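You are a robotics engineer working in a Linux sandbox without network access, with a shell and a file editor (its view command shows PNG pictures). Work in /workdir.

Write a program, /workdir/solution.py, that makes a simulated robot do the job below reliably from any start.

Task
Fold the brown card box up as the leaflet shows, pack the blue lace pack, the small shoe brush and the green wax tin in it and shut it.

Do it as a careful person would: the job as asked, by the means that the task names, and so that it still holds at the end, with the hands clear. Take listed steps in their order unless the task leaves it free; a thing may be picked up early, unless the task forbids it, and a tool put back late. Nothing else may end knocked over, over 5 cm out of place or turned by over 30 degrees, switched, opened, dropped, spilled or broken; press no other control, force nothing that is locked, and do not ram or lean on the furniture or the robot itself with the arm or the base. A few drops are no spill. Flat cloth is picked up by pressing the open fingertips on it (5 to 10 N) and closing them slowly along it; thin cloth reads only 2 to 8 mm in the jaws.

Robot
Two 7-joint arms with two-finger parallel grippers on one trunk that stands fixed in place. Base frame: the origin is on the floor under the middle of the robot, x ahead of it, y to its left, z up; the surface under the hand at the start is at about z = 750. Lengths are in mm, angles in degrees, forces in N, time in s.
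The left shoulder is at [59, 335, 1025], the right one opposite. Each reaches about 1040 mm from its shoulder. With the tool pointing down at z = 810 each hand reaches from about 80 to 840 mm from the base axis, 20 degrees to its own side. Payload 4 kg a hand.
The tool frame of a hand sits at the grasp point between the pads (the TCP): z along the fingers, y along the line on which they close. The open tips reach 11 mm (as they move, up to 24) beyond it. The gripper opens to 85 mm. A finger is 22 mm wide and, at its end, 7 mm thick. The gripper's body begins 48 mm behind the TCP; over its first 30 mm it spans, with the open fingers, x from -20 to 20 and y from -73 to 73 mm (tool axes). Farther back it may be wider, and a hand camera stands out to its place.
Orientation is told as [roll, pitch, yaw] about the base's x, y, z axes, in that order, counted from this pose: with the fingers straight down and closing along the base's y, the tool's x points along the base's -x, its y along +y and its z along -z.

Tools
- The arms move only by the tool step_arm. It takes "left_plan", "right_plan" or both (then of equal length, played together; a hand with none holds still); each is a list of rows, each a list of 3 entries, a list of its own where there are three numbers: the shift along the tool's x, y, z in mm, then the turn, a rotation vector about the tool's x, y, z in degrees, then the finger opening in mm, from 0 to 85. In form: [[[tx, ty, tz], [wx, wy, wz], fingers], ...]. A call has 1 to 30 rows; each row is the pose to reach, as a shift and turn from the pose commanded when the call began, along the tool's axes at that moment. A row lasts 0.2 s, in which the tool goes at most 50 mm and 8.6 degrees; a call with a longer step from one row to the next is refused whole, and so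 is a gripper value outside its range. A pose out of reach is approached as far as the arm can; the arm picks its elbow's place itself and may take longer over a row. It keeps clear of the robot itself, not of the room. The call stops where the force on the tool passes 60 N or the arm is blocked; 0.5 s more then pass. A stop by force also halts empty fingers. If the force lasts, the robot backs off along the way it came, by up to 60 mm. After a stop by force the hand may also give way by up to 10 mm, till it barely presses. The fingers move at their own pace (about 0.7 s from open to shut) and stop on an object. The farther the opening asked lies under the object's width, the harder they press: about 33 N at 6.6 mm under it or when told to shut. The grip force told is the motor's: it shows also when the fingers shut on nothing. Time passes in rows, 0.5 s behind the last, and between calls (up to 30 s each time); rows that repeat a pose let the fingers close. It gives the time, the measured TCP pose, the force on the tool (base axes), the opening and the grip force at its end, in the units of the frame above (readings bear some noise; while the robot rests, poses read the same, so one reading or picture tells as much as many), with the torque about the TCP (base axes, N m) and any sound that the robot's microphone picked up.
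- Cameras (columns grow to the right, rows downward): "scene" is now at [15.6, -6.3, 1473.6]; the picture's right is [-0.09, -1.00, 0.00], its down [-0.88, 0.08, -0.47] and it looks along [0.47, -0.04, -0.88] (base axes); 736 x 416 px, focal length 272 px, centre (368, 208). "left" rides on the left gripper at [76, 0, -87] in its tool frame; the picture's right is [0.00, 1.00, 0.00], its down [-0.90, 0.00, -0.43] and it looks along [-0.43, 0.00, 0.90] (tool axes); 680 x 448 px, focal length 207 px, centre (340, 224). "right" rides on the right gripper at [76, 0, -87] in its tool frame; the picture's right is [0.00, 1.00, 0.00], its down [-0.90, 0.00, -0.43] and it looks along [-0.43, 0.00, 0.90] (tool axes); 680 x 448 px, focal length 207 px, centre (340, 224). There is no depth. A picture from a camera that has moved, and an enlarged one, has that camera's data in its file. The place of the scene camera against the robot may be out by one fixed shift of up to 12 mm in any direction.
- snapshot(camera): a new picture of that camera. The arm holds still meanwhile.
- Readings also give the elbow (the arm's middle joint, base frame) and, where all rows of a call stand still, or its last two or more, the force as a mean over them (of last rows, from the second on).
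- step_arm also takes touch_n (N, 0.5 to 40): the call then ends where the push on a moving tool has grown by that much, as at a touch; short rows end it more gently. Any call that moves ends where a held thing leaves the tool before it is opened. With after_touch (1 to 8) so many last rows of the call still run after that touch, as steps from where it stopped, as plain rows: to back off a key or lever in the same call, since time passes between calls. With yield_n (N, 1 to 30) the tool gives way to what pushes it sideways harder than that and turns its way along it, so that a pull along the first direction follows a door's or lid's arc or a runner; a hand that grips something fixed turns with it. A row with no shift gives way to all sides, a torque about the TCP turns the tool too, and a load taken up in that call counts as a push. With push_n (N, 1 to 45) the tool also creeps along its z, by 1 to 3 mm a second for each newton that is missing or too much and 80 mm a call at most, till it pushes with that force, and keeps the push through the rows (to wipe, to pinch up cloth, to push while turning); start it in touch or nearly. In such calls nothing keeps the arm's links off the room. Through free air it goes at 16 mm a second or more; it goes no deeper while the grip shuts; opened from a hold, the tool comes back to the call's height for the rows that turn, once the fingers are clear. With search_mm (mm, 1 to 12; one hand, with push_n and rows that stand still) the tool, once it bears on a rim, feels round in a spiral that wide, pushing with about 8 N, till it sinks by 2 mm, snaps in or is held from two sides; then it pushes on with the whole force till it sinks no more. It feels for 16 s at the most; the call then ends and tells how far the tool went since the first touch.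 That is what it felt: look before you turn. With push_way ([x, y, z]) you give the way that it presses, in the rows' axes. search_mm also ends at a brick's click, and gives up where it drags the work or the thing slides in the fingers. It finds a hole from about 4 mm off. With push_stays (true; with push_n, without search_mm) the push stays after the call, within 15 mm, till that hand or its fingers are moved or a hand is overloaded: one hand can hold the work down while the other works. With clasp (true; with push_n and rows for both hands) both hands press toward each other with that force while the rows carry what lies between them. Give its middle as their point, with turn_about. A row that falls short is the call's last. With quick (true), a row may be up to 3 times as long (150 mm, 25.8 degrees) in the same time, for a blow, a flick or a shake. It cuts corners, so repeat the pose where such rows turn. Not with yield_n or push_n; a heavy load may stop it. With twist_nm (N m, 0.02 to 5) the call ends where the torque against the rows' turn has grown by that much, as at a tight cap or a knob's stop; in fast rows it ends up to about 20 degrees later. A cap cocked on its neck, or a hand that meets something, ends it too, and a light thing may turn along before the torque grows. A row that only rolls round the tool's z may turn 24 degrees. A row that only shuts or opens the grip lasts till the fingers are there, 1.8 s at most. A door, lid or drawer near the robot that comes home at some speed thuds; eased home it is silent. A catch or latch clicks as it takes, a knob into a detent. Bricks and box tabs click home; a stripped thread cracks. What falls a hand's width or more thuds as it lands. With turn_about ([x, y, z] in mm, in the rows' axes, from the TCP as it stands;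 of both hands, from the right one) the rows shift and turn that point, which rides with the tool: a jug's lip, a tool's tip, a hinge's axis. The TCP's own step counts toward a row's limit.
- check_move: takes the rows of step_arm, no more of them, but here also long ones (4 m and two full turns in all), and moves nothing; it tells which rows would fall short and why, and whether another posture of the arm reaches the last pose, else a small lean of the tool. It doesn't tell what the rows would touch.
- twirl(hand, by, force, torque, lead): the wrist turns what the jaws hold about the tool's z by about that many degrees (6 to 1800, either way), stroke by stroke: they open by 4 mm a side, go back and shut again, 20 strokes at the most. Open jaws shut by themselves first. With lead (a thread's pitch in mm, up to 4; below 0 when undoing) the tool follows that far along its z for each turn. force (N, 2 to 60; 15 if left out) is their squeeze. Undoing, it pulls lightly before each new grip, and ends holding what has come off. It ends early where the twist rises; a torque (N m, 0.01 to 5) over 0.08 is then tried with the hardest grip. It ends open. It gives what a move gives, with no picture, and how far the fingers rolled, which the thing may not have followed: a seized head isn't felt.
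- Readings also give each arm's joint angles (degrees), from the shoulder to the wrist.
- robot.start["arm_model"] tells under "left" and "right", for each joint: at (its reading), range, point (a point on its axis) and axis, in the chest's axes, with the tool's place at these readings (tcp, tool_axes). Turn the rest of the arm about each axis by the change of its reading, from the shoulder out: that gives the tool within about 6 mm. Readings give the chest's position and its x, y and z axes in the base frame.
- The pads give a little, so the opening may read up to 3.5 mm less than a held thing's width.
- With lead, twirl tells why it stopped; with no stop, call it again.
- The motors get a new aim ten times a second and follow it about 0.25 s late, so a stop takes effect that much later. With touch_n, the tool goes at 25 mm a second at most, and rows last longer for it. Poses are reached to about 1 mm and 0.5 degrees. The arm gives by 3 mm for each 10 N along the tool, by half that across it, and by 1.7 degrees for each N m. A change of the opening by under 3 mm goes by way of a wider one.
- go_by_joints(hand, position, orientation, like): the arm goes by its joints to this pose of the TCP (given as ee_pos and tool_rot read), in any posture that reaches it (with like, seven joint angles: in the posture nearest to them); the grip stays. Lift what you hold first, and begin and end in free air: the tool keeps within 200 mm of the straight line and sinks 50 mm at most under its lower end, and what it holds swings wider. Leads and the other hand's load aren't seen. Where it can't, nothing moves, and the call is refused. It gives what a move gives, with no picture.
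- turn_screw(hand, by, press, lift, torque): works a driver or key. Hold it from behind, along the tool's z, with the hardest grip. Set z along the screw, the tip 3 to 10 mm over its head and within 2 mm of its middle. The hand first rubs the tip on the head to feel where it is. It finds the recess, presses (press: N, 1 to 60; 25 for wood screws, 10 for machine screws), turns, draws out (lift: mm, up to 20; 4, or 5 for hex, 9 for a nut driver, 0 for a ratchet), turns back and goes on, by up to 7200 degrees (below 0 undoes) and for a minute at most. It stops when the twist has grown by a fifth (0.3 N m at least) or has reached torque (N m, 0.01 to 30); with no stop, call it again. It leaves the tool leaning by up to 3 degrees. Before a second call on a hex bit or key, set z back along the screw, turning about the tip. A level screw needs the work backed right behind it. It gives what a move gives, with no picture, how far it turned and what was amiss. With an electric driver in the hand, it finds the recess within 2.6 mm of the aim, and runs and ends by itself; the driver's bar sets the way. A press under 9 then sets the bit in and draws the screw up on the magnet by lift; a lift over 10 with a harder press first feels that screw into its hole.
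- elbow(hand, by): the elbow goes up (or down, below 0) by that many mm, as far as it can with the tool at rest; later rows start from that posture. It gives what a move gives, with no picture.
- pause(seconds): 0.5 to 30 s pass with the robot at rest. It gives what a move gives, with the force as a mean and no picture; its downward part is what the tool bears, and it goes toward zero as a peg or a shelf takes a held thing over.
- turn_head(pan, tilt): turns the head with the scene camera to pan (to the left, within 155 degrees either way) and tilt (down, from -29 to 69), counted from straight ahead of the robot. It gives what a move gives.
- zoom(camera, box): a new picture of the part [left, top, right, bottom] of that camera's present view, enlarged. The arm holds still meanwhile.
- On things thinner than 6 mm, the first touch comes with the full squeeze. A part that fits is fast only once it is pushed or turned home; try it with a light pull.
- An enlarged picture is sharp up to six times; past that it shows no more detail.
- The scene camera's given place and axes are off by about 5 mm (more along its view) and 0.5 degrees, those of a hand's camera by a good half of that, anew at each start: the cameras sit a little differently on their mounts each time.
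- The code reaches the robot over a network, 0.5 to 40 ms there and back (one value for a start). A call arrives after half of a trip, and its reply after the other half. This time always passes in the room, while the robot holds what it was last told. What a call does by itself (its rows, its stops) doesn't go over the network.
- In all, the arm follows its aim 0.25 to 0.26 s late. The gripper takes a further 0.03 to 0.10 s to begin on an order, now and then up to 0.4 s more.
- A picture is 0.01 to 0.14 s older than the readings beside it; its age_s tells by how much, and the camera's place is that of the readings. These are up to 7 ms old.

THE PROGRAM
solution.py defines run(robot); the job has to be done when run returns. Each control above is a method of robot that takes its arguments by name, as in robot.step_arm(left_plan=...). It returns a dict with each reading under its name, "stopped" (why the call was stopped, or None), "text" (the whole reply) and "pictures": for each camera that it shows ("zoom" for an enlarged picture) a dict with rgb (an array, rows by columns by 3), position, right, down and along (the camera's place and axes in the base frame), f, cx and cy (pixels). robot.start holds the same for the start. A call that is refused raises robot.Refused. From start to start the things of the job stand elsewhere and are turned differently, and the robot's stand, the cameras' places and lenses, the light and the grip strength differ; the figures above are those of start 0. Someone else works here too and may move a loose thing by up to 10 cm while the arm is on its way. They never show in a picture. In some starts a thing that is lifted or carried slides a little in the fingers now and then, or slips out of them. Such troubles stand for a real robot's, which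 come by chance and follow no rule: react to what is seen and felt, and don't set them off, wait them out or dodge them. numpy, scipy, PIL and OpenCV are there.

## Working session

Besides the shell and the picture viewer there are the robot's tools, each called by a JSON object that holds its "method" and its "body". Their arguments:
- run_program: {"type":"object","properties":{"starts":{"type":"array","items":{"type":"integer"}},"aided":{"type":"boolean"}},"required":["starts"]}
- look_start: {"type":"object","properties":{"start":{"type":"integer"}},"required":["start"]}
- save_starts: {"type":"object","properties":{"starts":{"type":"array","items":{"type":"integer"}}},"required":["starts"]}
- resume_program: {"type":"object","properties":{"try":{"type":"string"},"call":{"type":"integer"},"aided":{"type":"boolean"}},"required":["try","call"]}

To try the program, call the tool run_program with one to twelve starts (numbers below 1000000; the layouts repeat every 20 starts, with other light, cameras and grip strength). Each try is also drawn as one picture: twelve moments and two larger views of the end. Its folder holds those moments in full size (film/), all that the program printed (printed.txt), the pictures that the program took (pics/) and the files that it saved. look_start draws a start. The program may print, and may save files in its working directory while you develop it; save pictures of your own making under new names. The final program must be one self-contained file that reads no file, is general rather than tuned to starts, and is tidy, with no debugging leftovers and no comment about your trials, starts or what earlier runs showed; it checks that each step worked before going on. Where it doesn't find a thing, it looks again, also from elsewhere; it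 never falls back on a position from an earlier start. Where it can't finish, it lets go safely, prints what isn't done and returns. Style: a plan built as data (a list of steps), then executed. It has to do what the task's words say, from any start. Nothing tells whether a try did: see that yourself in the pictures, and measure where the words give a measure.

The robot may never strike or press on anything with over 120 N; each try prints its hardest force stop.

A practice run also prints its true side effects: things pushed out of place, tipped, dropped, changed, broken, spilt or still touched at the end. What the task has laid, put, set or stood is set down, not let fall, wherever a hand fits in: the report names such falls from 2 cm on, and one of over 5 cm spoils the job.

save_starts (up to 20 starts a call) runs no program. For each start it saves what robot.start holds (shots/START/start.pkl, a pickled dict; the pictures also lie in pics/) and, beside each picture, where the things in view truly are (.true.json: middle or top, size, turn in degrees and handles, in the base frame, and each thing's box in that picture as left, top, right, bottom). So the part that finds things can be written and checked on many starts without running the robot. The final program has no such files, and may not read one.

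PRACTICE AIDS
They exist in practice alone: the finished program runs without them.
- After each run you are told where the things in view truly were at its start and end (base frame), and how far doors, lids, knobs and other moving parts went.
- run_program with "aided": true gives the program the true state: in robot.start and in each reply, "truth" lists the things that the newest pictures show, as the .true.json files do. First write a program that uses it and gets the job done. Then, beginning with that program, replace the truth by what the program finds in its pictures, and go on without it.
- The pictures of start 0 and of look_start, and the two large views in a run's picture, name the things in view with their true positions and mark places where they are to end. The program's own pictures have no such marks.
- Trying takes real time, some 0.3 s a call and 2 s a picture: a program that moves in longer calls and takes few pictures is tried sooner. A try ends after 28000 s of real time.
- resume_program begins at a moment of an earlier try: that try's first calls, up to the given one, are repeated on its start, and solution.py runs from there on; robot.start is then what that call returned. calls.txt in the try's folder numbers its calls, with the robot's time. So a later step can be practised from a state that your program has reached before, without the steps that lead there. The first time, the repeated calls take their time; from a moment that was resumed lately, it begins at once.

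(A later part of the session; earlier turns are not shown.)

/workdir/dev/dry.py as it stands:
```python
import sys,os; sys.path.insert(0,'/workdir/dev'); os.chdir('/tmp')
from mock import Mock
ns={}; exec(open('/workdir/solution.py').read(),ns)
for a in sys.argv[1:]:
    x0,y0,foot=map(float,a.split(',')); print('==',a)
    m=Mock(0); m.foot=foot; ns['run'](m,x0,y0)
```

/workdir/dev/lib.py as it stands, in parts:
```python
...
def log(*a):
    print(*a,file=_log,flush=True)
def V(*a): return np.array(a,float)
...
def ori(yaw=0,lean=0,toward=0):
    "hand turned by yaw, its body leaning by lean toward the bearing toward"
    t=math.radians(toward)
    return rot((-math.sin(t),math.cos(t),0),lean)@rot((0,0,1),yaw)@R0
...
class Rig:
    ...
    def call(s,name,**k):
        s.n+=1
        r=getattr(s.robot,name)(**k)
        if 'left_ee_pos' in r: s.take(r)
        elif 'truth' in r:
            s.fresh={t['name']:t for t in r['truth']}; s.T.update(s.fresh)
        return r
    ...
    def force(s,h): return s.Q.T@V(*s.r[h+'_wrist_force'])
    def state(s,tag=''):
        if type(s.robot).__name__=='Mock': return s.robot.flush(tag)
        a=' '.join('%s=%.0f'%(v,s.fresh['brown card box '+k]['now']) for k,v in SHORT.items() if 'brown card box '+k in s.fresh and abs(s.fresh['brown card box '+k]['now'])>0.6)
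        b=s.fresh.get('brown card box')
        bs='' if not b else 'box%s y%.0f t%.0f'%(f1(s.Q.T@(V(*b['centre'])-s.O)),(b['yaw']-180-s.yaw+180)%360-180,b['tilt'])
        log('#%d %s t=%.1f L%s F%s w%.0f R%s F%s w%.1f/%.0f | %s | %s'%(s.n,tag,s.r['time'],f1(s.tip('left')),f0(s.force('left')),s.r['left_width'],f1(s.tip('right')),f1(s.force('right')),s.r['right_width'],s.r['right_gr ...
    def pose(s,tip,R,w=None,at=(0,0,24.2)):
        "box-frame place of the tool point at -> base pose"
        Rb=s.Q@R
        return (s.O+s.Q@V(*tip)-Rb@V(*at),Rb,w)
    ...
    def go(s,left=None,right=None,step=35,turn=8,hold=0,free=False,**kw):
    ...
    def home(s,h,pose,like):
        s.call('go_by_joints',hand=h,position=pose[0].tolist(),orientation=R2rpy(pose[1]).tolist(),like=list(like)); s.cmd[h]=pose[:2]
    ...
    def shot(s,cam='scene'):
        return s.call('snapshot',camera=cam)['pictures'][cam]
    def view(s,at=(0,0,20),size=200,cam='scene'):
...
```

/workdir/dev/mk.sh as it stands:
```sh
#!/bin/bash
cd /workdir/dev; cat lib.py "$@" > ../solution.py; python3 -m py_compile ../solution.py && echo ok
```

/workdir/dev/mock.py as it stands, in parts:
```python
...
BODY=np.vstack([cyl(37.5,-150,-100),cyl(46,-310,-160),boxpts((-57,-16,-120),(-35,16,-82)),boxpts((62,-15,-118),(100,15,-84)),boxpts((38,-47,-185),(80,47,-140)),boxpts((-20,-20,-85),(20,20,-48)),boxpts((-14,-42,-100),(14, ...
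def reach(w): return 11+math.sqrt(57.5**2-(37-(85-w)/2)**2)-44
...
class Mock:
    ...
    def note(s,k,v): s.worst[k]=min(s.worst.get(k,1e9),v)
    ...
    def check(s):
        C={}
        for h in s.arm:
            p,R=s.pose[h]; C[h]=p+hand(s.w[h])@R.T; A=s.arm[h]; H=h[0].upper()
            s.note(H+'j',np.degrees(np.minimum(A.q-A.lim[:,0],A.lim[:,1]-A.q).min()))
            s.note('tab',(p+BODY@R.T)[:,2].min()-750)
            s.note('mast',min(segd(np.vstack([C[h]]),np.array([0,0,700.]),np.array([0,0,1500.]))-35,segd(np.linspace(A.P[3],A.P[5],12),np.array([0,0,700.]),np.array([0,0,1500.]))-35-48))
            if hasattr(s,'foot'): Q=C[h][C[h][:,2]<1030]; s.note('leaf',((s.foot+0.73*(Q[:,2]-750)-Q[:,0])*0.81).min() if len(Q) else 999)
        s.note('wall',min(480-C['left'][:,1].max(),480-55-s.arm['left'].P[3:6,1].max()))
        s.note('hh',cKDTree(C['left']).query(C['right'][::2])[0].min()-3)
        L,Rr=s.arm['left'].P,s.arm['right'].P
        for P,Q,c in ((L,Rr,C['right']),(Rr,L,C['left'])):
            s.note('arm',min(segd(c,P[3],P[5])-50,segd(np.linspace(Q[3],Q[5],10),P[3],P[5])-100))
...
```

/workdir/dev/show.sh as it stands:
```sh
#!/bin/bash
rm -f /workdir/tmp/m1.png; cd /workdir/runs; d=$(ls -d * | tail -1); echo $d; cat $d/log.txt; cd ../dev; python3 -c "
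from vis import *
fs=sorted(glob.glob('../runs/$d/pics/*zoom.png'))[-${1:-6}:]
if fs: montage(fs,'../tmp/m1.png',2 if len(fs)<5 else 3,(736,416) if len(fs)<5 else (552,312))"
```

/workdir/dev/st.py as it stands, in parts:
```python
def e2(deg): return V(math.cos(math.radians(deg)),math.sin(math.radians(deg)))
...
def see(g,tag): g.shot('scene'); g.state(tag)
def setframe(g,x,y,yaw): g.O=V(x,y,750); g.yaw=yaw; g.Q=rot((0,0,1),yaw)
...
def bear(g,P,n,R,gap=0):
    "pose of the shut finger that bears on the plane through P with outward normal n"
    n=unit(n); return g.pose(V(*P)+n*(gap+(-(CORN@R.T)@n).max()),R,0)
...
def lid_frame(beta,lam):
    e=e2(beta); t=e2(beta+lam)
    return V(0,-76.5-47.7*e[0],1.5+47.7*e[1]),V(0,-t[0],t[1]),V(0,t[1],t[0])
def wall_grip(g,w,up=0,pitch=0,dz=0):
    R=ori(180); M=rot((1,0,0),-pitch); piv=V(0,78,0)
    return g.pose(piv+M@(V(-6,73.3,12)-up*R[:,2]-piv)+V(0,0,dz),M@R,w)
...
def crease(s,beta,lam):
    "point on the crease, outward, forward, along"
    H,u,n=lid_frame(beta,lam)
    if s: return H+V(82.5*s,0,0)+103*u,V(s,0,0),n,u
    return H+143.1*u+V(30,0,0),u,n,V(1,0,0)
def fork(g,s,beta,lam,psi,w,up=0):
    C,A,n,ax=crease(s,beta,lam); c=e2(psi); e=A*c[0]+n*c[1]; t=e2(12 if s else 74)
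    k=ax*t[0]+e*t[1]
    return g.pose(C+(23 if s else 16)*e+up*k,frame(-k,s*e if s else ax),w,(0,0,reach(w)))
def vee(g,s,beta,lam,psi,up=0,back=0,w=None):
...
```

{"method": "resume_program", "body": {"try": "027_start0", "call": 156, "aided": true}}

```text
start 0: the program crashed; ended at 301 s after 84 calls; force stops 0; side effects: kit box front is still touched; kit box inner is still touched; picture: runs/028_start0/film.png
truly, at the start (base frame, mm): brown card box middle [478.0, -141.0, 751.0], turned 169.0 degrees; blue lace pack middle [572.0, 273.0, 759.0], turned 110.0 degrees; brown card box inside top [478.0, -143.0, 753.0], turned 169.0 degrees; small shoe brush middle [479.0, 139.0, 760.0], turned -42.0 degrees; green wax tin middle [315.0, 201.0, 760.0], turned 30.0 degrees; brown card box back wall middle [460.0, -240.0, 751.0], turned to -0.0 degrees (shut 90.0, open 0.0); brown card box left side middle [587.0, -162.0, 751.0], turned to 0.0 degrees (shut 90.0, open 0.0); brown card box left back ear middle [568.0, -260.0, 751.0], turned to 0.0 degrees (shut 90.0, open 0.0); brown card box front wall middle [497.0, -42.0, 751.0], turned to -0.0 degrees (shut 90.0, open 0.0); brown card box right side middle [370.0, -120.0, 751.0], turned to 0.0 degrees (shut 90.0, open 0.0); brown card box left front ear middle [606.0, -61.0, 751.0], turned to -0.0 degrees (shut 90.0, open 0.0); brown card box lid middle [442.0, -334.0, 751.0], turned to 0.0 degrees (shut 90.0, open 0.0); brown card box right back ear middle [351.0, -219.0, 751.0], turned to 0.0 degrees (shut 90.0, open 0.0); brown card box left lid wing middle [540.0, -355.0, 751.0], turned to 0.0 degrees (shut 90.0, open 0.0); brown card box wall top middle [502.0, -15.0, 751.0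], turned to -0.0 degrees (shut 90.0, open 0.0); brown card box inner wall middle [507.0, 11.0, 751.0], turned to 0.0 degrees (shut 90.0, open 0.0)
truly, at the end (base frame, mm): brown card box middle [429.0, -69.0, 752.0], turned -180.0 degrees; blue lace pack middle [572.0, 273.0, 759.0], turned 110.0 degrees; brown card box inside top [429.0, -71.0, 753.0], turned -180.0 degrees; small shoe brush middle [479.0, 139.0, 760.0], turned -42.0 degrees; green wax tin middle [315.0, 201.0, 760.0], turned 30.0 degrees; brown card box inner wall middle [429.0, 1.0, 777.0], turned to 100.0 degrees (shut 90.0, open 0.0); brown card box front wall middle [429.0, 7.0, 776.0], turned to 90.0 degrees (shut 90.0, open 0.0); brown card box wall top middle [429.0, 4.0, 800.0], turned to 80.5 degrees (shut 90.0, open 0.0); brown card box left front ear middle [487.0, 4.0, 776.0], turned to 89.6 degrees (shut 90.0, open 0.0); brown card box lid flap middle [430.0, -295.0, 889.0], turned to 52.9 degrees (shut 90.0, open 0.0); brown card box right side middle [342.0, -70.0, 776.0], turned to 89.0 degrees (shut 90.0, open 0.0); brown card box left side middle [516.0, -69.0, 776.0], turned to 89.2 degrees (shut 90.0, open 0.0); brown card box lid middle [430.0, -240.0, 825.0], turned to 2.8 degrees (shut 90.0, open 0.0); brown card box left lid wing middle [511.0, -231.0, 841.0], turned to 93.9 degrees (shut 90.0, open 0.0); brown card box right back ear middle [370.0, -144.0, 776.0], turned to 86.5 degrees (shut 90.0, open 0.0); brown card box left back ear middle [490.0, -144.0, 776.0], turned to 85.8 degrees (shut 90.0, open 0.0)
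truly, parts that move: brown card box back wall turns from 90 (shut) to 0 (open) degrees: -0 at the start, -0.5 to 87.7 on the way, 40.4 at the end; brown card box left side turns from 90 (shut) to 0 (open) degrees: 0 at the start, 0 to 90 on the way, 89.2 at the end; brown card box left back ear turns from 90 (shut) to 0 (open) degrees: 0 at the start, 0 to 89.4 on the way, 85.8 at the end; brown card box front wall turns from 90 (shut) to 0 (open) degrees: -0 at the start, -0 to 90.5 on the way, 90 at the end; brown card box right side turns from 90 (shut) to 0 (open) degrees: 0 at the start, 0 to 90.4 on the way, 89 at the end; brown card box left front ear turns from 90 (shut) to 0 (open) degrees: -0 at the start, -0 to 90 on the way, 89.6 at the end; brown card box lid turns from 90 (shut) to 0 (open) degrees: 0 at the start, -0.5 to 16.1 on the way, 2.8 at the end; brown card box right back ear turns from 90 (shut) to 0 (open) degrees: 0 at the start, 0 to 89.3 on the way, 86.5 at the end
Traceback (most recent call last):
  File "solution.py", line 317, in run
    tuck(g,0,lidnow(g)); g.view((0,-100,100),400)
    ~~~~^^^^^^^^^^^^^^^
  File "solution.py", line 292, in tuck
    g.go(right=[vee(g,s,b0,l0,35,up=100 if s else 40,back=25),vee(g,s,b0,l0,35,back=25)],free=True); see(g,'vee in')
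    ~~~~^^^^^^^^^^^^^^^^^^^^^^^^^^^^^^^^^^^^^^^^^^^^^^^^^^^^^^^^^^^^^^^^^^^^^^^^^^^^^^^^^^^^^^^^^^^
  File "solution.py", line 109, in go
    if r.get('stopped') and 'touch_n' not in kw: raise RuntimeError('stopped')
                                                 ^^^^^^^^^^^^^^^^^^^^^^^^^^^^^
RuntimeError: stopped
```

```bash
cd /workdir/dev; ./show.sh 9 | sed 's/ EfF=9[01]//; s/ EfN=9[01]//; s/ FW=[89][09] WT=[78][0-9] IW=[0-9]*//; s/S[FN]=[89][09] //g'; tail -1 $(ls -d ../runs/* | tail -1)/calls.txt | cut -c1-100
```

```text
028_start0
#3 wall t=182.1 L[-5.3 73.3 11.5] F[1 -1 0] w10 R[86.7 -35.0 17.6] F[-1.2 -0.7 10.1] w3.1/28 | EbF=86 EbN=86 | box[0.0 0.0 2.0] y-0 t0
   J  [47 46 14 90 -14 45 -31] [-59 62 -55 86 11 66 16]
#9 lift t=194.3 L[-5.9 75.2 12.8] F[0 0 -1] w9 R[-1.1 -319.8 6.2] F[0.2 0.2 0.0] w0.0/26 | EbF=86 EbN=86 | box[-0.9 1.1 9.0] y0 t5
#12 back up t=198.6 L[-4.9 73.3 11.1] F[-1 -0 5] w9 R[0.7 -30.9 205.0] F[-0.5 -2.7 0.1] w0.0/26 | LID=16 FL=2 | box[1.0 -0.1 2.0] y0 t1
#15 rest t=204.0 L[-6.0 73.3 11.2] F[-1 1 4] w9 R[-0.6 -250.6 244.5] F[0.8 0.0 0.7] w0.0/26 | BW=39 EbF=86 EbN=87 FL=2 | box[-1.0 0.1 1.0] y0 t0
#20 fork in t=206.9 L[-5.9 73.4 11.1] F[-2 0 6] w9 R[-103.7 -183.8 93.4] F[0.5 -0.4 -1.0] w70.0/0 | EbF=86 EbN=86 LID=3 FL=1 | box[0.0 0.0 1.0] y0 t0
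#22 fork shut t=209.3 L[-5.7 73.7 11.0] F[-1 -0 6] w9 R[-105.1 -190.4 100.3] F[-0.6 -0.4 -0.4] w2.8/28 | EbF=86 EbN=86 LID=3 FL=1 | box[0.0 0.0 2.0] y0 t0
#24 forked t=215.0 L[-5.0 74.0 10.7] F[0 1 5] w9 R[-76.3 -85.5 152.8] F[-1.3 -2.0 3.2] w3.4/28 | BW=74 EbN=88 LID=7 FL=1 WN=105 | box[0.1 1.0 1.0] y0 t0
#29 fork out t=221.0 L[-5.8 73.7 10.8] F[-3 0 6] w9 R[-106.3 -235.5 189.2] F[-0.0 -0.4 0.8] w24.0/0 | BW=38 EbF=86 EbN=86 FL=1 WN=54 | box[0.0 0.0 2.0] y0 t0
#31 vee in t=225.4 L[-5.7 73.7 10.6] F[-2 1 6] w9 R[-91.0 -211.4 81.5] F[0.1 0.6 -0.3] w43.0/0 | EbF=86 EbN=86 LID=2 FL=1 WN=53 | box[0.0 0.0 1.0] y0 t0
#33 vee up t=228.5 L[-5.7 74.2 10.5] F[-1 0 6] w9 R[-90.5 -75.1 154.9] F[-0.4 0.0 0.1] w43.0/0 | BW=86 EbN=89 LID=8 FL=1 WN=53 | box[0.1 1.0 2.0] y0 t0
#35 vee 110 t=231.2 L[-3.5 74.1 10.4] F[4 -1 5] w10 R[-82.5 -60.7 148.1] F[-3.1 -1.3 0.2] w27.4/1 | BW=86 EbN=89 LID=9 FL=1 WN=98 | box[3.1 0.8 2.0] y1 t0
#37 vee flat t=233.8 L[-0.2 74.6 10.7] F[7 -1 3] w10 R[-68.5 -69.0 148.8] F[-6.3 -0.9 1.8] w9.5/4 | BW=86 EbN=89 LID=10 FL=1 WN=148 | box[9.1 1.4 2.0] y3 t0
#41 vee open t=239.0 L[-5.2 74.1 10.2] F[-1 0 7] w9 R[-87.2 -64.4 151.4] F[-0.6 -1.3 0.3] w36.7/0 | BW=86 EbN=89 LID=9 FL=1 WN=82 | box[0.1 1.0 2.0] y0 t0
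#43 rest t=242.6 L[-6.2 73.9 9.9] F[-0 0 4] w9 R[-118.4 -264.2 159.5] F[-0.7 0.8 0.1] w36.7/0 | BW=39 EbF=86 EbN=86 FL=1 WN=82 | box[-0.9 1.1 2.0] y0 t0
#48 fork in t=247.8 L[-6.1 74.0 9.7] F[-1 0 6] w9 R[103.2 -184.6 94.8] F[-0.2 -0.2 -0.5] w70.4/0 | EbF=86 EbN=86 LID=3 FL=1 | box[0.0 1.0 1.0] y0 t0
#50 fork shut t=250.1 L[-6.2 74.1 9.6] F[-2 -0 5] w9 R[105.0 -190.3 101.0] F[-0.3 -0.8 0.2] w2.8/28 | EbF=86 EbN=86 LID=3 FL=1 | box[0.0 1.0 1.0] y0 t0
#52 forked t=255.8 L[-6.4 74.6 9.4] F[-1 1 6] w9 R[76.7 -85.9 153.4] F[-0.9 0.3 0.5] w3.3/28 | EbF=88 EbN=88 LID=8 FL=1 WF=104 | box[0.0 1.0 2.0] y0 t0
#57 fork out t=261.8 L[-6.2 74.0 9.2] F[-1 -0 1] w9 R[105.7 -235.9 188.6] F[0.4 0.5 -1.4] w23.9/0 | BW=37 EbF=86 EbN=86 FL=1 WF=53 | box[0.0 1.0 1.0] y0 t0
#59 vee in t=266.1 L[-6.1 74.0 9.0] F[2 -1 2] w9 R[91.7 -210.9 81.6] F[-0.1 0.1 0.3] w42.9/0 | EbF=86 EbN=86 LID=2 FL=1 WF=53 | box[-1.0 1.0 2.0] y0 t0
#61 vee up t=269.2 L[-6.1 74.2 9.0] F[1 0 7] w9 R[90.8 -73.5 155.2] F[-0.4 -1.5 1.9] w42.9/0 | BW=86 EbN=89 LID=9 FL=1 WF=53 | box[0.0 1.0 2.0] y0 t0
#63 vee 110 t=272.3 L[-7.5 73.4 8.9] F[-3 0 5] w10 R[83.4 -61.1 148.4] F[3.2 -0.4 0.3] w29.0/0 | BW=86 EbF=89 LID=9 FL=1 WF=96 | box[-3.0 0.0 2.0] y-1 t0
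#65 vee flat t=274.9 L[-9.4 73.6 9.1] F[-6 1 4] w10 R[67.9 -68.7 148.7] F[5.0 -1.0 0.0] w6.9/7 | BW=88 EbF=89 LID=8 FL=1 WF=166 | box[-7.0 0.0 2.0] y-2 t0
#69 vee open t=280.1 L[-6.4 74.4 8.8] F[-0 1 3] w9 R[86.5 -64.7 151.4] F[0.3 -0.2 -0.1] w35.4/0 | BW=86 EbF=89 LID=9 FL=1 WF=94 | box[-1.0 1.0 2.0] y0 t0
#71 rest t=283.1 L[-6.7 74.1 8.8] F[-1 0 2] w9 R[117.9 -264.6 158.4] F[-0.8 -1.0 -0.1] w35.4/0 | BW=40 EbF=86 EbN=87 FL=1 WF=94 | box[-1.0 1.0 1.0] y0 t0
#74 fork in t=285.7 L[-6.4 74.2 8.8] F[-0 -0 1] w9 R[27.8 -211.6 147.3] F[0.2 0.4 0.1] w70.4/0 | EbN=86 LID=3 FL=1 WF=94 WN=82 | box[-1.0 1.0 1.0] y0 t0
#76 fork shut t=288.2 L[-6.5 74.1 8.7] F[-1 0 5] w9 R[29.8 -216.9 152.7] F[0.7 -0.1 -0.1] w2.6/28 | EbF=86 EbN=86 LID=3 FL=1 WF=94 | box[-1.0 1.0 2.0] y0 t0
#78 forked t=292.4 L[-6.4 74.2 8.7] F[-1 -0 4] w9 R[30.0 -240.1 92.2] F[-0.8 0.7 0.9] w3.0/28 | EbN=86 LID=3 FL=104 WF=94 WN=82 | box[-1.0 1.0 1.0] y0 t0
#83 fork out t=296.9 L[-6.3 74.2 8.7] F[-1 1 3] w9 R[43.3 -189.8 202.4] F[0.2 0.7 -0.6] w24.1/0 | EbF=86 EbN=86 LID=3 FL=53 WF=94 | box[-1.0 1.0 2.0] y0 t0
   stopped: stopped in row 17 (right hand): the arm was blocked (forearm on something outside); the commanded pose is now the measured one
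240 300.8 s step_arm
```

View /workdir/tmp/m1.png

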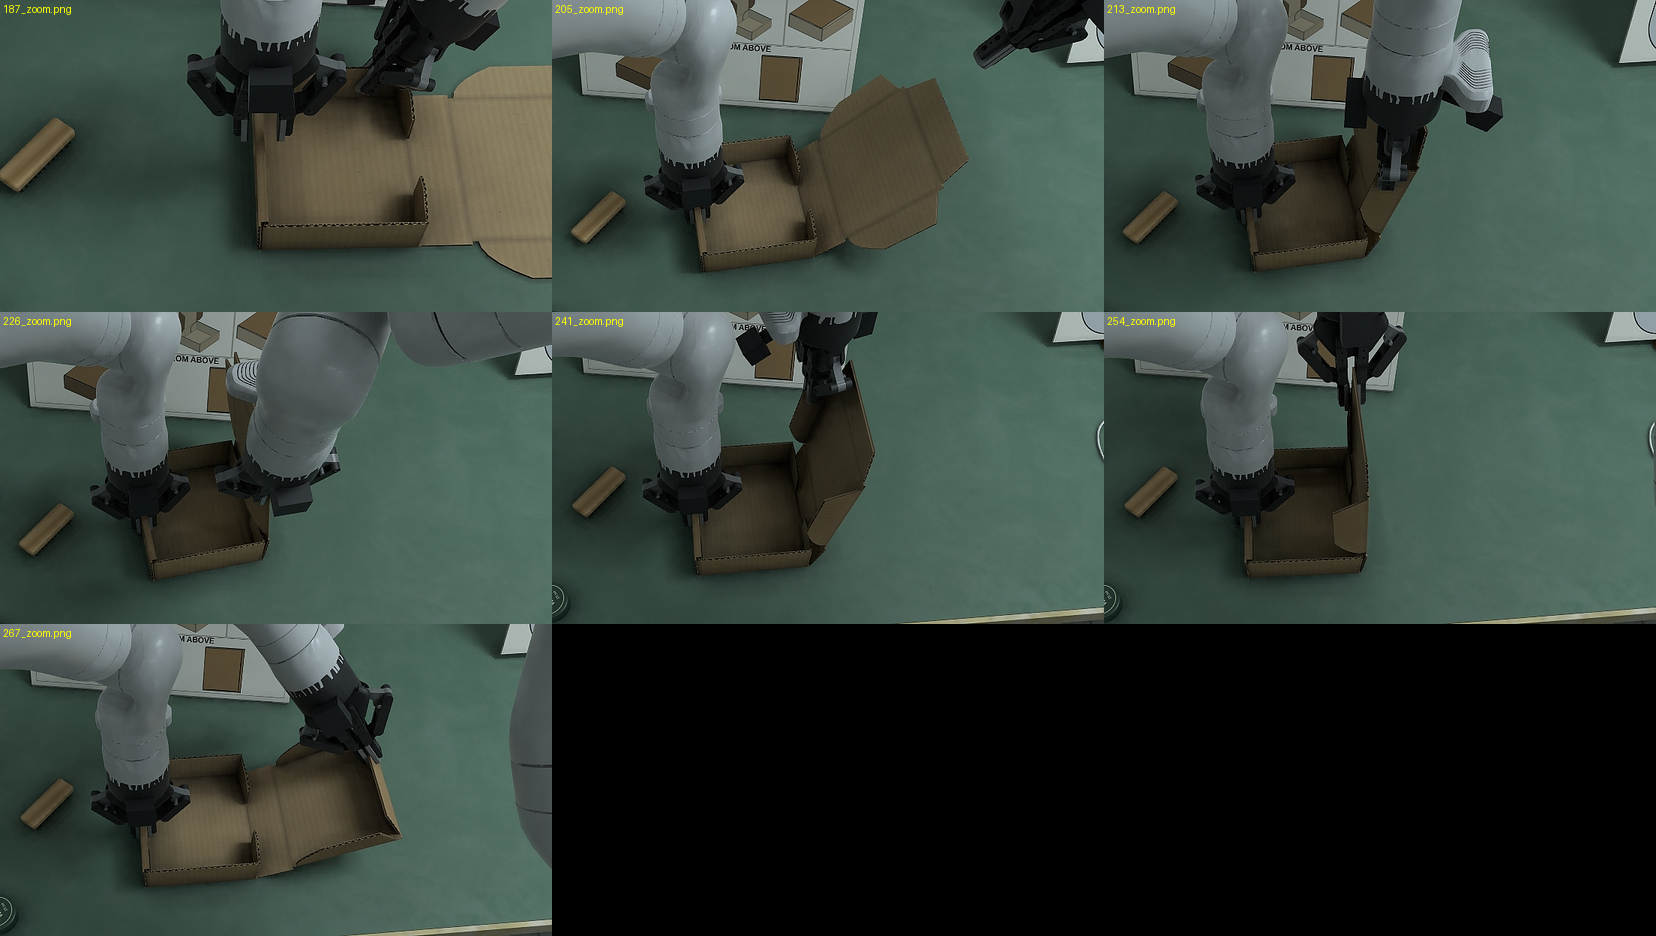

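```bash
cd /workdir/dev
python3 - <<'E'
s=open('mock.py').read()
s=s.replace("            s.note('tab',(p+BODY@R.T)[:,2].min()-750)\n","            s.note('tab',(p+BODY@R.T)[:,2].min()-750); s.note('tab',A.P[3:6,2].min()-750-90)\n")
open('mock.py','w').write(s)
E
cat >> st.py <<'E'
def scoop(g,beta,lam,back=0,up=0,w=62):
    C,A,n,ax=crease(0,beta,lam); R=ori(180,60,270)
    return g.pose(C-14*A-(1.5+back)*n-up*R[:,2],R,w,(0,w/2,reach(w)))
def corner_grip(g,w,up=0,dz=0):
    R=ori(180,35,180)
    return g.pose(V(-48,73.3,29+dz)-up*R[:,2],R,w)
def lid_tip(g,total,d=122,gap=0,up=0):
    beta=min(90,total-6); H,u,n=lid_frame(beta,total-beta); lean=np.interp(total,[60,90,165],[55,45,8])
    return bear(g,H+d*u-1.5*n+V(0,0,up),-n,ori(180,lean,270),gap)
E
cat > e2.py <<'E'
def run(robot,x0=429.5,y0=-70):
    g=Rig(robot); g.shot('scene'); setframe(g,x0,y0,0); b0,l0=40,3; s=0
    if type(robot).__name__=='Mock':
        g.home('right',fork(g,0,b0,l0,56,24,up=50),[-45,40,-40,95,30,60,-20]); g.home('left',wall_grip(g,0),[20,30,0,100,0,45,-20]);  g.state('pre')
    g.w['right']=24; g.w['left']=0
    g.go(right=[scoop(g,b0,l0,back=10,up=70),scoop(g,b0,l0,back=10)],left=wall_grip(g,0,dz=-5),free=True); see(g,'vee in')
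    mix=lambda t:(b0+(88-b0)*t,l0+(6-l0)*t)
    g.go(right=[scoop(g,*mix(t)) for t in np.linspace(0,1,7)]+[vee(g,0,88,6,38)],step=20,hold=1); see(g,'vee up')
    g.go(right=[vee(g,s,88,6,p) for p in np.linspace(38,110,10)]); see(g,'vee 110')
    g.go(right=[vee(g,s,88,6,p) for p in (122,134,145,157,168)],hold=2); see(g,'vee flat'); g.view((0,-100,100),400)
    g.call('pause',seconds=3)
    g.go(right=[vee(g,s,88,6,p) for p in (150,135,120,105,90,85)]); see(g,'vee open')
    g.go(right=[scoop(g,*mix(t)) for t in np.linspace(1,0,7)]+[scoop(g,b0,l0,back=10),scoop(g,b0,l0,back=10,up=60)]); see(g,'rest'); g.view((0,-100,100),400)
    g.go(left=[wall_grip(g,20),wall_grip(g,30),wall_grip(g,30,up=70),corner_grip(g,30,up=60),corner_grip(g,30),corner_grip(g,18),corner_grip(g,0)],right=scoop(g,b0,l0,back=10,up=60,w=0),hold=2); see(g,'corner')
    g.go(left=corner_grip(g,0,dz=-4),right=[lid_tip(g,43,d=190,gap=10),lid_tip(g,43,gap=10)])
    g.go(right=[lid_tip(g,t) for t in np.arange(48,121,6)]); see(g,'120')
    g.go(right=[lid_tip(g,t) for t in (126,132)]); see(g,'132'); g.view((0,0,100),350)
    g.go(right=[lid_tip(g,t) for t in (136,140)]); see(g,'140')
    g.go(left=[corner_grip(g,16),corner_grip(g,22),corner_grip(g,22,up=60),g.pose((-60,200,120),ori(180,10,180),0)]); see(g,'free')
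    for t in (150,160,166,172,177,181,184):
        g.go(right=lid_tip(g,t),step=6); see(g,'lid%d'%t)
        if t==160: g.view((0,0,50),300)
        if np.linalg.norm(g.force('right'))>25: break
    g.view((0,0,50),300); g.call('pause',seconds=2)
    g.go(right=[lid_tip(g,t) for t in (178,174,170,160,150)],step=8); see(g,'off')
    g.go(right=lid_tip(g,150,gap=30,up=60)); g.call('pause',seconds=3); see(g,'end'); g.view((0,0,50),300)
E
./mk.sh st.py e2.py; python3 dry.py 430,-70,660 | grep -E "BAD|==|1[234]"; tail -3 ../runs/028_start0/calls.txt
```

```text
ok
== 430,-70,660
vee up         t= 12 Rj=34 
corner         t= 29 Lj=18 mast=-48 BAD mast L[99, 46, 44, 126, 35, 4, -103] R[-69, 65, -60, 94, -4, 66, 21]
120            t= 33 Lj=19 mast=-52 Rj=30 BAD mast L[99, 46, 44, 126, 35, 4, -104] R[-26, 31, -52, 112, -7, 37, -15]
132            t= 34 Lj=19 mast=-52 Rj=34 hh=52 BAD mast L[99, 46, 44, 126, 35, 4, -104] R[-13, 30, -45, 110, -2, 37, -24]
140            t= 35 Lj=19 mast=-52 Rj=36 hh=35 BAD mast L[99, 46, 44, 126, 35, 4, -104] R[-5, 30, -40, 108, 2, 38, -30]
free           t= 37 Lj=17 mast=-48 Rj=37 hh=34 BAD mast L[45, 15, 8, 123, 7, 35, -43] R[-5, 30, -40, 108, 2, 38, -30]
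238 296.9 s step_arm
239 296.9 s snapshot
240 300.8 s step_arm
```

```bash
cd /workdir/dev; sed -i 's/    R=ori(180,35,180)/    R=ori(180,32,0)/; s/V(-48,73.3,29+dz)/V(50,73.3,29+dz)/' st.py; sed -i 's/g.pose((-60,200,120),ori(180,10,180),0)/g.pose((60,200,120),ori(180,10,90),0)/' e2.py; ./mk.sh st.py e2.py; python3 dry.py 430,-70,660 400,-100,555 | grep -E "BAD|==|^1[234]|corner"
```

```text
ok
== 430,-70,660
corner         t= 28 Lj=8 
120            t= 33 Lj=22 Rj=30 
132            t= 34 Lj=22 Rj=34 
140            t= 34 Lj=22 Rj=36 
== 400,-100,555
corner         t= 28 Lj=13 leaf=10 Rj=47 BAD leaf L[29, 67, -8, 49, -10, 92, -32] R[-73, 63, -57, 95, -5, 70, 26]
120            t= 33 Lj=25 leaf=8 Rj=26 BAD leaf L[29, 67, -8, 49, -10, 92, -32] R[-34, 28, -55, 118, -10, 36, -8]
132            t= 34 Lj=25 leaf=8 Rj=28 BAD leaf L[29, 67, -8, 49, -10, 92, -32] R[-20, 26, -47, 116, -5, 36, -19]
140            t= 34 Lj=25 leaf=8 Rj=29 BAD leaf L[29, 67, -8, 49, -10, 92, -32] R[-11, 26, -42, 115, -1, 36, -26]
free           t= 37 Lj=13 leaf=10 Rj=30 BAD leaf L[17, 28, -9, 102, -7, 47, -20] R[-11, 26, -42, 115, -1, 36, -26]
```

{"method": "resume_program", "body": {"try": "028_start0", "call": 239, "aided": true}}

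```text
start 0: the program ran to its end; ended at 350 s after 52 calls; force stops 0; side effects: none; picture: runs/029_start0/film.png
truly, at the start (base frame, mm): brown card box middle [478.0, -141.0, 751.0], turned 169.0 degrees; blue lace pack middle [572.0, 273.0, 759.0], turned 110.0 degrees; brown card box inside top [478.0, -143.0, 753.0], turned 169.0 degrees; small shoe brush middle [479.0, 139.0, 760.0], turned -42.0 degrees; green wax tin middle [315.0, 201.0, 760.0], turned 30.0 degrees; brown card box back wall middle [460.0, -240.0, 751.0], turned to -0.0 degrees (shut 90.0, open 0.0); brown card box left side middle [587.0, -162.0, 751.0], turned to 0.0 degrees (shut 90.0, open 0.0); brown card box left back ear middle [568.0, -260.0, 751.0], turned to 0.0 degrees (shut 90.0, open 0.0); brown card box front wall middle [497.0, -42.0, 751.0], turned to -0.0 degrees (shut 90.0, open 0.0); brown card box right side middle [370.0, -120.0, 751.0], turned to 0.0 degrees (shut 90.0, open 0.0); brown card box left front ear middle [606.0, -61.0, 751.0], turned to -0.0 degrees (shut 90.0, open 0.0); brown card box lid middle [442.0, -334.0, 751.0], turned to 0.0 degrees (shut 90.0, open 0.0); brown card box right back ear middle [351.0, -219.0, 751.0], turned to 0.0 degrees (shut 90.0, open 0.0); brown card box left lid wing middle [540.0, -355.0, 751.0], turned to 0.0 degrees (shut 90.0, open 0.0); brown card box wall top middle [502.0, -15.0, 751.0], turned to -0.0 degrees (shut 90.0, open 0.0); brown card box inner wall middle [507.0, 11.0, 751.0], turned to 0.0 degrees (shut 90.0, open 0.0)
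truly, at the end (base frame, mm): brown card box middle [425.0, -52.0, 751.0], turned 180.0 degrees; blue lace pack middle [572.0, 273.0, 759.0], turned 110.0 degrees; brown card box inside top [425.0, -54.0, 753.0], turned 180.0 degrees; small shoe brush middle [479.0, 139.0, 760.0], turned -42.0 degrees; green wax tin middle [315.0, 201.0, 760.0], turned 30.0 degrees; brown card box lid flap middle [425.0, -112.0, 922.0], turned to 97.2 degrees (shut 90.0, open 0.0); brown card box lid middle [424.0, -145.0, 858.0], turned to 52.0 degrees (shut 90.0, open 0.0); brown card box left lid wing middle [505.0, -127.0, 858.0], turned to 93.8 degrees (shut 90.0, open 0.0); brown card box wall top middle [426.0, 21.0, 800.0], turned to 80.9 degrees (shut 90.0, open 0.0); brown card box right lid wing middle [340.0, -126.0, 858.0], turned to 82.5 degrees (shut 90.0, open 0.0); brown card box left front ear middle [483.0, 20.0, 776.0], turned to 89.6 degrees (shut 90.0, open 0.0); brown card box front wall middle [426.0, 24.0, 776.0], turned to 89.5 degrees (shut 90.0, open 0.0); brown card box inner wall middle [426.0, 17.0, 777.0], turned to 98.1 degrees (shut 90.0, open 0.0); brown card box left side middle [512.0, -53.0, 776.0], turned to 89.5 degrees (shut 90.0, open 0.0); brown card box left back ear middle [484.0, -128.0, 776.0], turned to 86.5 degrees (shut 90.0, open 0.0); brown card box right back ear middle [365.0, -127.0, 776.0], turned to 86.6 degrees (shut 90.0, open 0.0)
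truly, parts that move: brown card box back wall turns from 90 (shut) to 0 (open) degrees: -0 at the start, -0 to 90.5 on the way, 82.3 at the end; brown card box left side turns from 90 (shut) to 0 (open) degrees: 0 at the start, 0 to 89.5 on the way, 89.5 at the end; brown card box left back ear turns from 90 (shut) to 0 (open) degrees: 0 at the start, 0 to 90.1 on the way, 86.5 at the end; brown card box front wall turns from 90 (shut) to 0 (open) degrees: -0 at the start, -0 to 90.3 on the way, 89.5 at the end; brown card box right side turns from 90 (shut) to 0 (open) degrees: 0 at the start, 0 to 89.5 on the way, 89.5 at the end; brown card box left front ear turns from 90 (shut) to 0 (open) degrees: -0 at the start, -0 to 89.8 on the way, 89.6 at the end; brown card box lid turns from 90 (shut) to 0 (open) degrees: 0 at the start, -0.5 to 92.3 on the way, 52 at the end; brown card box right back ear turns from 90 (shut) to 0 (open) degrees: 0 at the start, 0 to 89.3 on the way, 86.6 at the end
```

```bash
cd /workdir/dev; sed -i "s#cat \$d/log.txt;#cat \$d/log.txt | sed 's/ EfF=9[01]//; s/ EfN=9[01]//; s/ FW=[89][09] WT=[78][0-9] IW=[0-9]*//; s/S[FN]=[89][09] //g'; tail -1 \$d/calls.txt;#" show.sh; ./show.sh 6
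```

```text
029_start0
#3 vee in t=299.9 L[-5.4 72.6 8.6] F[0 -0 5] w9 R[30.5 -195.1 136.5] F[0.6 -0.3 -0.2] w62.1/0 | EbN=86 LID=3 FL=53 WF=94 WN=82 | box[-0.5 -1.0 1.0] y0 t0
#5 vee up t=303.4 L[-5.9 73.3 8.4] F[-3 1 7] w9 R[29.4 -59.4 195.8] F[-0.2 -0.3 -0.1] w41.1/0 | BW=86 LID=9 FL=53 WF=94 WN=82 | box[-0.5 0.0 2.0] y0 t0
#7 vee 110 t=306.0 L[-5.7 73.0 8.4] F[-1 0 6] w9 R[30.5 -56.8 181.5] F[-0.1 0.1 3.8] w29.3/0 | BW=84 LID=12 FL=101 WF=94 WN=82 | box[-0.5 0.0 1.0] y0 t0
#9 vee flat t=308.1 L[-5.6 73.0 8.3] F[0 1 6] w9 R[31.1 -67.5 168.3] F[0.4 -1.0 5.4] w7.4/4 | BW=83 LID=14 FL=169 WF=94 WN=82 | box[-0.5 0.0 1.0] y0 t0
#14 vee open t=314.3 L[-5.9 73.3 8.1] F[0 1 6] w9 R[30.4 -55.6 185.2] F[0.0 -0.9 -0.8] w34.0/0 | BW=85 LID=9 FL=98 WF=94 WN=82 | box[-0.5 0.0 2.0] y0 t0
#16 rest t=317.8 L[-6.4 73.0 7.9] F[-2 1 4] w9 R[30.3 -247.3 165.7] F[0.5 -0.3 -0.3] w62.2/0 | EbF=86 EbN=86 LID=3 FL=98 WF=94 | box[-1.5 0.0 1.0] y0 t0
#19 corner t=322.5 L[50.6 71.3 29.0] F[0 -1 1] w10 R[29.3 -267.3 141.7] F[-0.5 0.4 -0.2] w0.0/25 | EbF=86 LID=3 FL=98 WF=94 WN=82 | box[-1.5 -2.0 2.0] y0 t0
#22 120 t=326.9 L[50.9 71.6 28.8] F[-2 1 6] w10 R[-0.2 -19.9 157.4] F[0.2 -1.2 -0.3] w0.0/25 | BW=90 EbF=90 LID=29 FL=98 WF=94 WN=82 | box[-0.5 -2.0 3.0] y0 t1
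#24 132 t=327.9 L[51.0 71.7 28.8] F[-1 0 5] w10 R[0.1 2.0 142.8] F[0.0 -0.4 0.9] w0.0/25 | BW=90 EbF=90 LID=41 FL=98 WF=94 WN=82 | box[-0.5 -2.0 2.0] y0 t1
#27 140 t=328.9 L[51.0 71.6 28.8] F[-1 0 6] w10 R[-0.6 13.8 130.9] F[0.7 -1.4 0.3] w0.0/25 | BW=90 EbF=90 LID=49 FL=98 WF=104 WN=86 | box[-0.5 -2.0 2.0] y0 t0
#29 free t=332.4 L[60.9 198.6 117.6] F[0 -0 -1] w0 R[-0.6 14.0 131.1] F[0.1 -0.1 0.7] w0.0/25 | BW=90 LID=48 FL=98 WF=94 WN=85 | box[-2.5 4.0 1.0] y-2 t0
#31 lid150 t=333.8 L[60.8 198.9 118.5] F[-0 -0 -0] w0 R[-0.2 27.6 112.6] F[0.4 -0.9 1.3] w0.0/25 | BW=90 LID=56 FL=98 WF=94 WN=87 | box[-3.5 11.0 1.0] y-1 t0
#33 lid160 t=335.1 L[60.8 198.9 118.4] F[-1 0 -0] w0 R[0.3 36.7 93.2] F[0.8 -1.7 0.3] w0.0/25 | BW=90 LID=67 FL=98 WF=94 WN=87 | box[-3.5 14.0 1.0] y-1 t0
#36 lid166 t=336.3 L[60.8 198.9 118.5] F[0 -0 0] w0 R[0.6 40.9 81.1] F[-0.1 0.2 0.6] w0.0/25 | BW=90 LID=73 FL=97 WF=94 WN=87 | box[-3.5 16.0 1.0] y-1 t0
#38 lid172 t=337.4 L[60.8 198.9 118.5] F[-0 -1 0] w0 R[-0.2 43.8 68.1] F[-0.5 0.3 1.5] w0.0/25 | BW=90 LID=80 FL=97 WF=94 WN=87 | box[-4.5 17.0 1.0] y-1 t0
#40 lid177 t=338.3 L[60.8 198.9 118.5] F[1 -0 -0] w0 R[0.1 45.0 57.5] F[-0.2 0.5 0.4] w0.0/25 | BW=90 LID=86 FL=97 WF=94 WN=88 | box[-4.5 18.0 1.0] y-1 t0
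#42 lid181 t=339.3 L[60.8 198.9 118.5] F[0 1 -0] w0 R[-0.1 45.4 50.4] F[0.4 -0.4 0.7] w0.0/25 | BW=90 LID=90 FL=97 WF=94 WN=88 | box[-4.5 18.0 1.0] y-1 t0
#44 lid184 t=340.2 L[60.7 198.9 118.5] F[0 -0 -0] w0 R[0.0 45.2 45.8] F[-1.5 -0.1 5.9] w0.0/25 | BW=90 LID=92 FL=97 WF=94 WN=88 | box[-4.5 18.0 1.0] y-1 t0
#48 off t=345.7 L[60.8 198.9 118.5] F[-0 0 -0] w0 R[0.6 26.5 112.8] F[-0.3 -0.1 0.2] w0.0/25 | BW=83 LID=65 FL=97 WF=94 WN=87 | box[-4.5 18.0 1.0] y0 t0
#51 end t=350.3 L[60.8 198.8 118.5] F[0 -0 -0] w0 R[0.6 12.9 199.4] F[0.7 0.3 0.0] w0.0/25 | EbF=86 EbN=87 LID=52 FL=97 WF=94 WN=82 | box[-4.5 18.0 1.0] y0 t0
291 350.4 s zoom
```

View /workdir/tmp/m1.png

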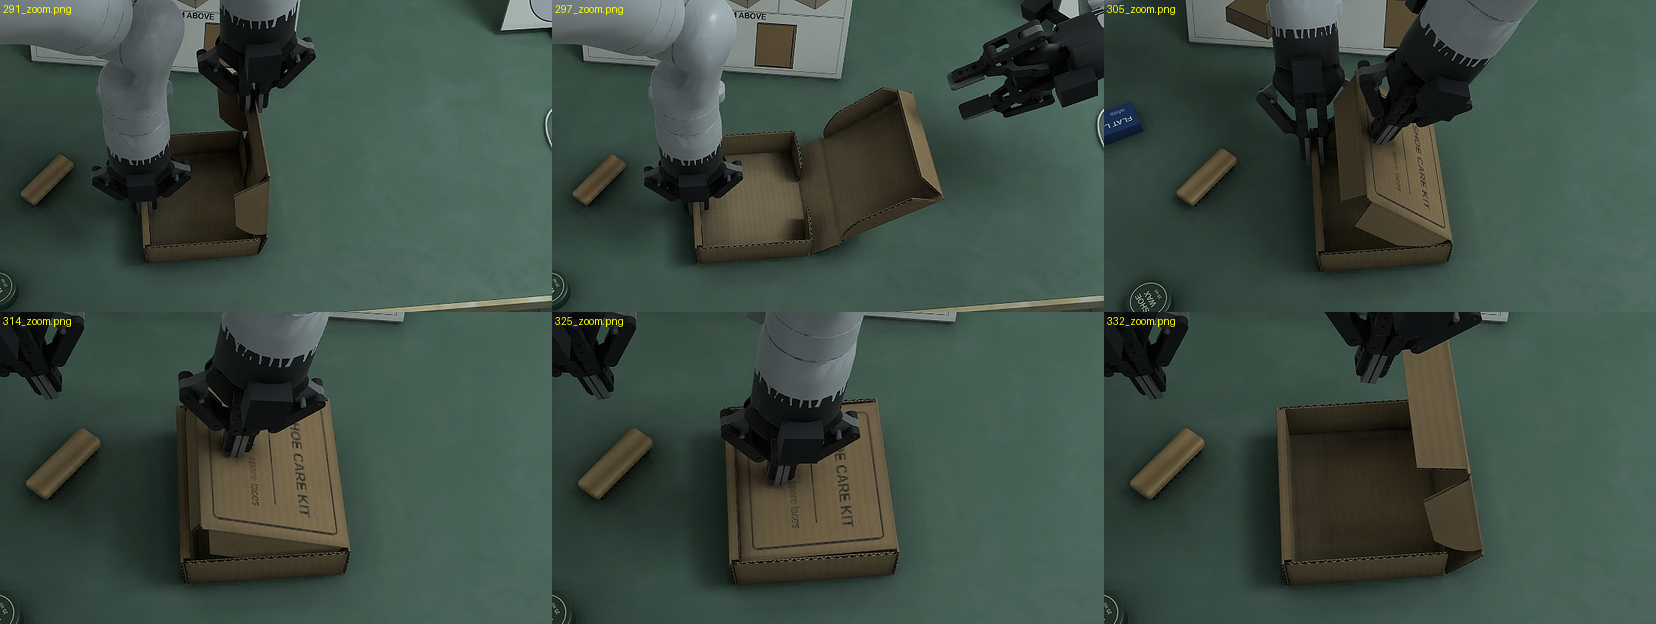

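```bash
cd /workdir/dev
cat >> st.py <<'E'
def lid_push(g,T,d,gap=0,w=54):
    beta=min(90,T-5); H,u,n=lid_frame(beta,T-beta); P=H+d*u-1.5*n
    run=P[1]+78; lean=55 if run<30 or d>46 else math.degrees(math.acos(min(1,run/w)))
    R=ori(180,lean,270); K=np.array([(0,0,0),(0,-6.5,0),(0,-13,-8)])@R.T
    return g.pose(P-n*(gap+(K@n).max()),R,w,(0,-w/2,reach(w)))
def wall_press(g,dz=0,out=0):
    R=ori(90,45,90); return g.pose(V(0,73.5,51+dz)-out*R[:,2],R,0,(-11,0,24.2))
def flap_push(g,T,psi,r=21,gap=0,up=0):
    C,A,n,ax=crease(0,90,T-90); c=e2(psi); e=A*c[0]+n*c[1]; o=A*c[1]-n*c[0]; C[0]=0
    return g.pose(C+r*e+(1.5+gap)*o+V(0,0,up),ori(90,18,90),0,(11,0,24.2))
E
cat > e2.py <<'E'
def run(robot,x0=429.5,y0=-70):
    g=Rig(robot); g.shot('scene'); setframe(g,x0,y0,0); b0,l0=40,3; s=0
    if type(robot).__name__=='Mock':
        g.home('right',fork(g,0,b0,l0,56,24,up=50),[-45,40,-40,95,30,60,-20]); g.home('left',wall_grip(g,0),[20,30,0,100,0,45,-20]);  g.state('pre')
    g.w['right']=24; g.w['left']=0
    g.go(right=[scoop(g,b0,l0,back=10,up=70,w=54),lid_push(g,43,175,gap=12),lid_push(g,43,122,gap=12)],left=[wall_grip(g,20),wall_grip(g,30),wall_grip(g,30,up=70)],free=True)
    g.go(left=[wall_press(g,60),wall_press(g,8)],free=True,hold=2); g.go(left=wall_press(g,-12),step=4); see(g,'hold')
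    g.go(right=[lid_push(g,t,122) for t in np.arange(48,121,6)]); see(g,'120')
    g.go(right=[lid_push(g,t,122) for t in (126,132,138,144)]); see(g,'144'); g.view((0,0,100),350)
    g.go(right=[lid_push(g,144,d) for d in (100,80,60,47,42)],step=15); see(g,'vee')
    g.go(left=[wall_press(g,3),wall_press(g,12,40),flap_push(g,144,40,gap=40,r=50),flap_push(g,144,48,gap=14)]); see(g,'over flap')
    A=list(zip(np.linspace(144,152,8),np.linspace(53,102,8)))
    g.go(left=[flap_push(g,t,p) for t,p in A],right=[lid_push(g,t,42) for t,p in A]); see(g,'flap in'); g.view((0,0,70),300)
    A=(156,160,163,166,169)
    g.go(left=[flap_push(g,t,102) for t in A],right=[lid_push(g,t,42) for t in A]); see(g,'169'); g.view((0,0,70),300)
    g.go(left=[flap_push(g,169,102,gap=10,up=2),flap_push(g,169,102,gap=14,up=45)]); see(g,'flap free')
    R=ori(90,8,90); top=lambda z:bear(g,V(0,50,z),V(0,0,1),R)
    g.go(left=[top(100),top(75),top(62),top(54)],right=[lid_push(g,t,42) for t in (169,172,175,177)],step=15); g.go(left=top(44),step=3,hold=2); see(g,'home'); g.view((0,0,50),300)
    g.call('pause',seconds=5)
    g.go(left=[top(52),top(58),top(90)],step=8); see(g,'left off')
    p,R=g.cmd['right']; g.go(right=[(p-R[:,2]*d,R,54) for d in (5,12,60)],step=12); see(g,'right off')
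    g.go(left=g.pose((0,200,140),ori(90,10,90),0))
    for i in range(3): g.call('pause',seconds=8); see(g,'wait'); log([(k[15:],v['now']) for k,v in g.fresh.items() if 'now' in v and ('lid' in k or 'back wall' in k)])
    g.view((0,0,50),300)
E
./mk.sh st.py e2.py; python3 dry.py 430,-70,660 400,-100,555 | grep -E "BAD|==|hh"
```

```text
ok
== 430,-70,660
hold           t= 14 Lj=25 Rj=32 wall=-63 BAD wall L[-22, 61, -57, 118, 26, 8, 54] R[-68, 68, -58, 106, 4, 51, 19]
120            t= 18 Lj=27 Rj=26 wall=-49 BAD wall L[-22, 61, -57, 118, 26, 8, 54] R[-47, 60, -66, 119, -8, 25, 6]
144            t= 19 Lj=27 Rj=25 wall=-49 BAD wall L[-22, 61, -57, 118, 26, 8, 54] R[-40, 64, -63, 120, -7, 17, 7]
vee            t= 21 Lj=27 Rj=25 wall=-49 BAD wall L[-22, 61, -57, 118, 26, 8, 54] R[-45, 64, -57, 120, -3, 21, 10]
over flap      t= 23 Lj=27 Rj=25 wall=-89 BAD wall L[-3, 37, -53, 101, 22, 44, 35] R[-45, 64, -57, 120, -3, 21, 10]
home           t= 32 Lj=43 Rj=25 hh=26 
left off       t= 38 Rj=25 hh=30 
right off      t= 40 Rj=25 hh=53 
== 400,-100,555
hold           t= 14 Lj=23 Rj=35 wall=-30 BAD wall L[-15, 58, -54, 122, 31, 0, 44] R[-73, 67, -56, 107, 3, 54, 24]
120            t= 18 Lj=23 Rj=21 wall=-4 BAD wall L[-15, 58, -54, 122, 31, 0, 44] R[-54, 58, -65, 124, -10, 27, 12]
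144            t= 19 Lj=23 Rj=19 wall=-4 BAD wall L[-15, 58, -54, 122, 31, 0, 44] R[-46, 63, -63, 126, -10, 17, 12]
vee            t= 21 Lj=23 Rj=20 wall=-4 BAD wall L[-15, 58, -54, 122, 31, 0, 44] R[-51, 63, -56, 124, -4, 21, 16]
over flap      t= 23 Lj=23 Rj=21 wall=-55 BAD wall L[1, 37, -55, 102, 26, 43, 27] R[-51, 63, -56, 124, -4, 21, 16]
home           t= 32 Lj=42 Rj=19 hh=26 
left off       t= 38 Rj=19 hh=30 
right off      t= 40 Rj=19 hh=53 
```

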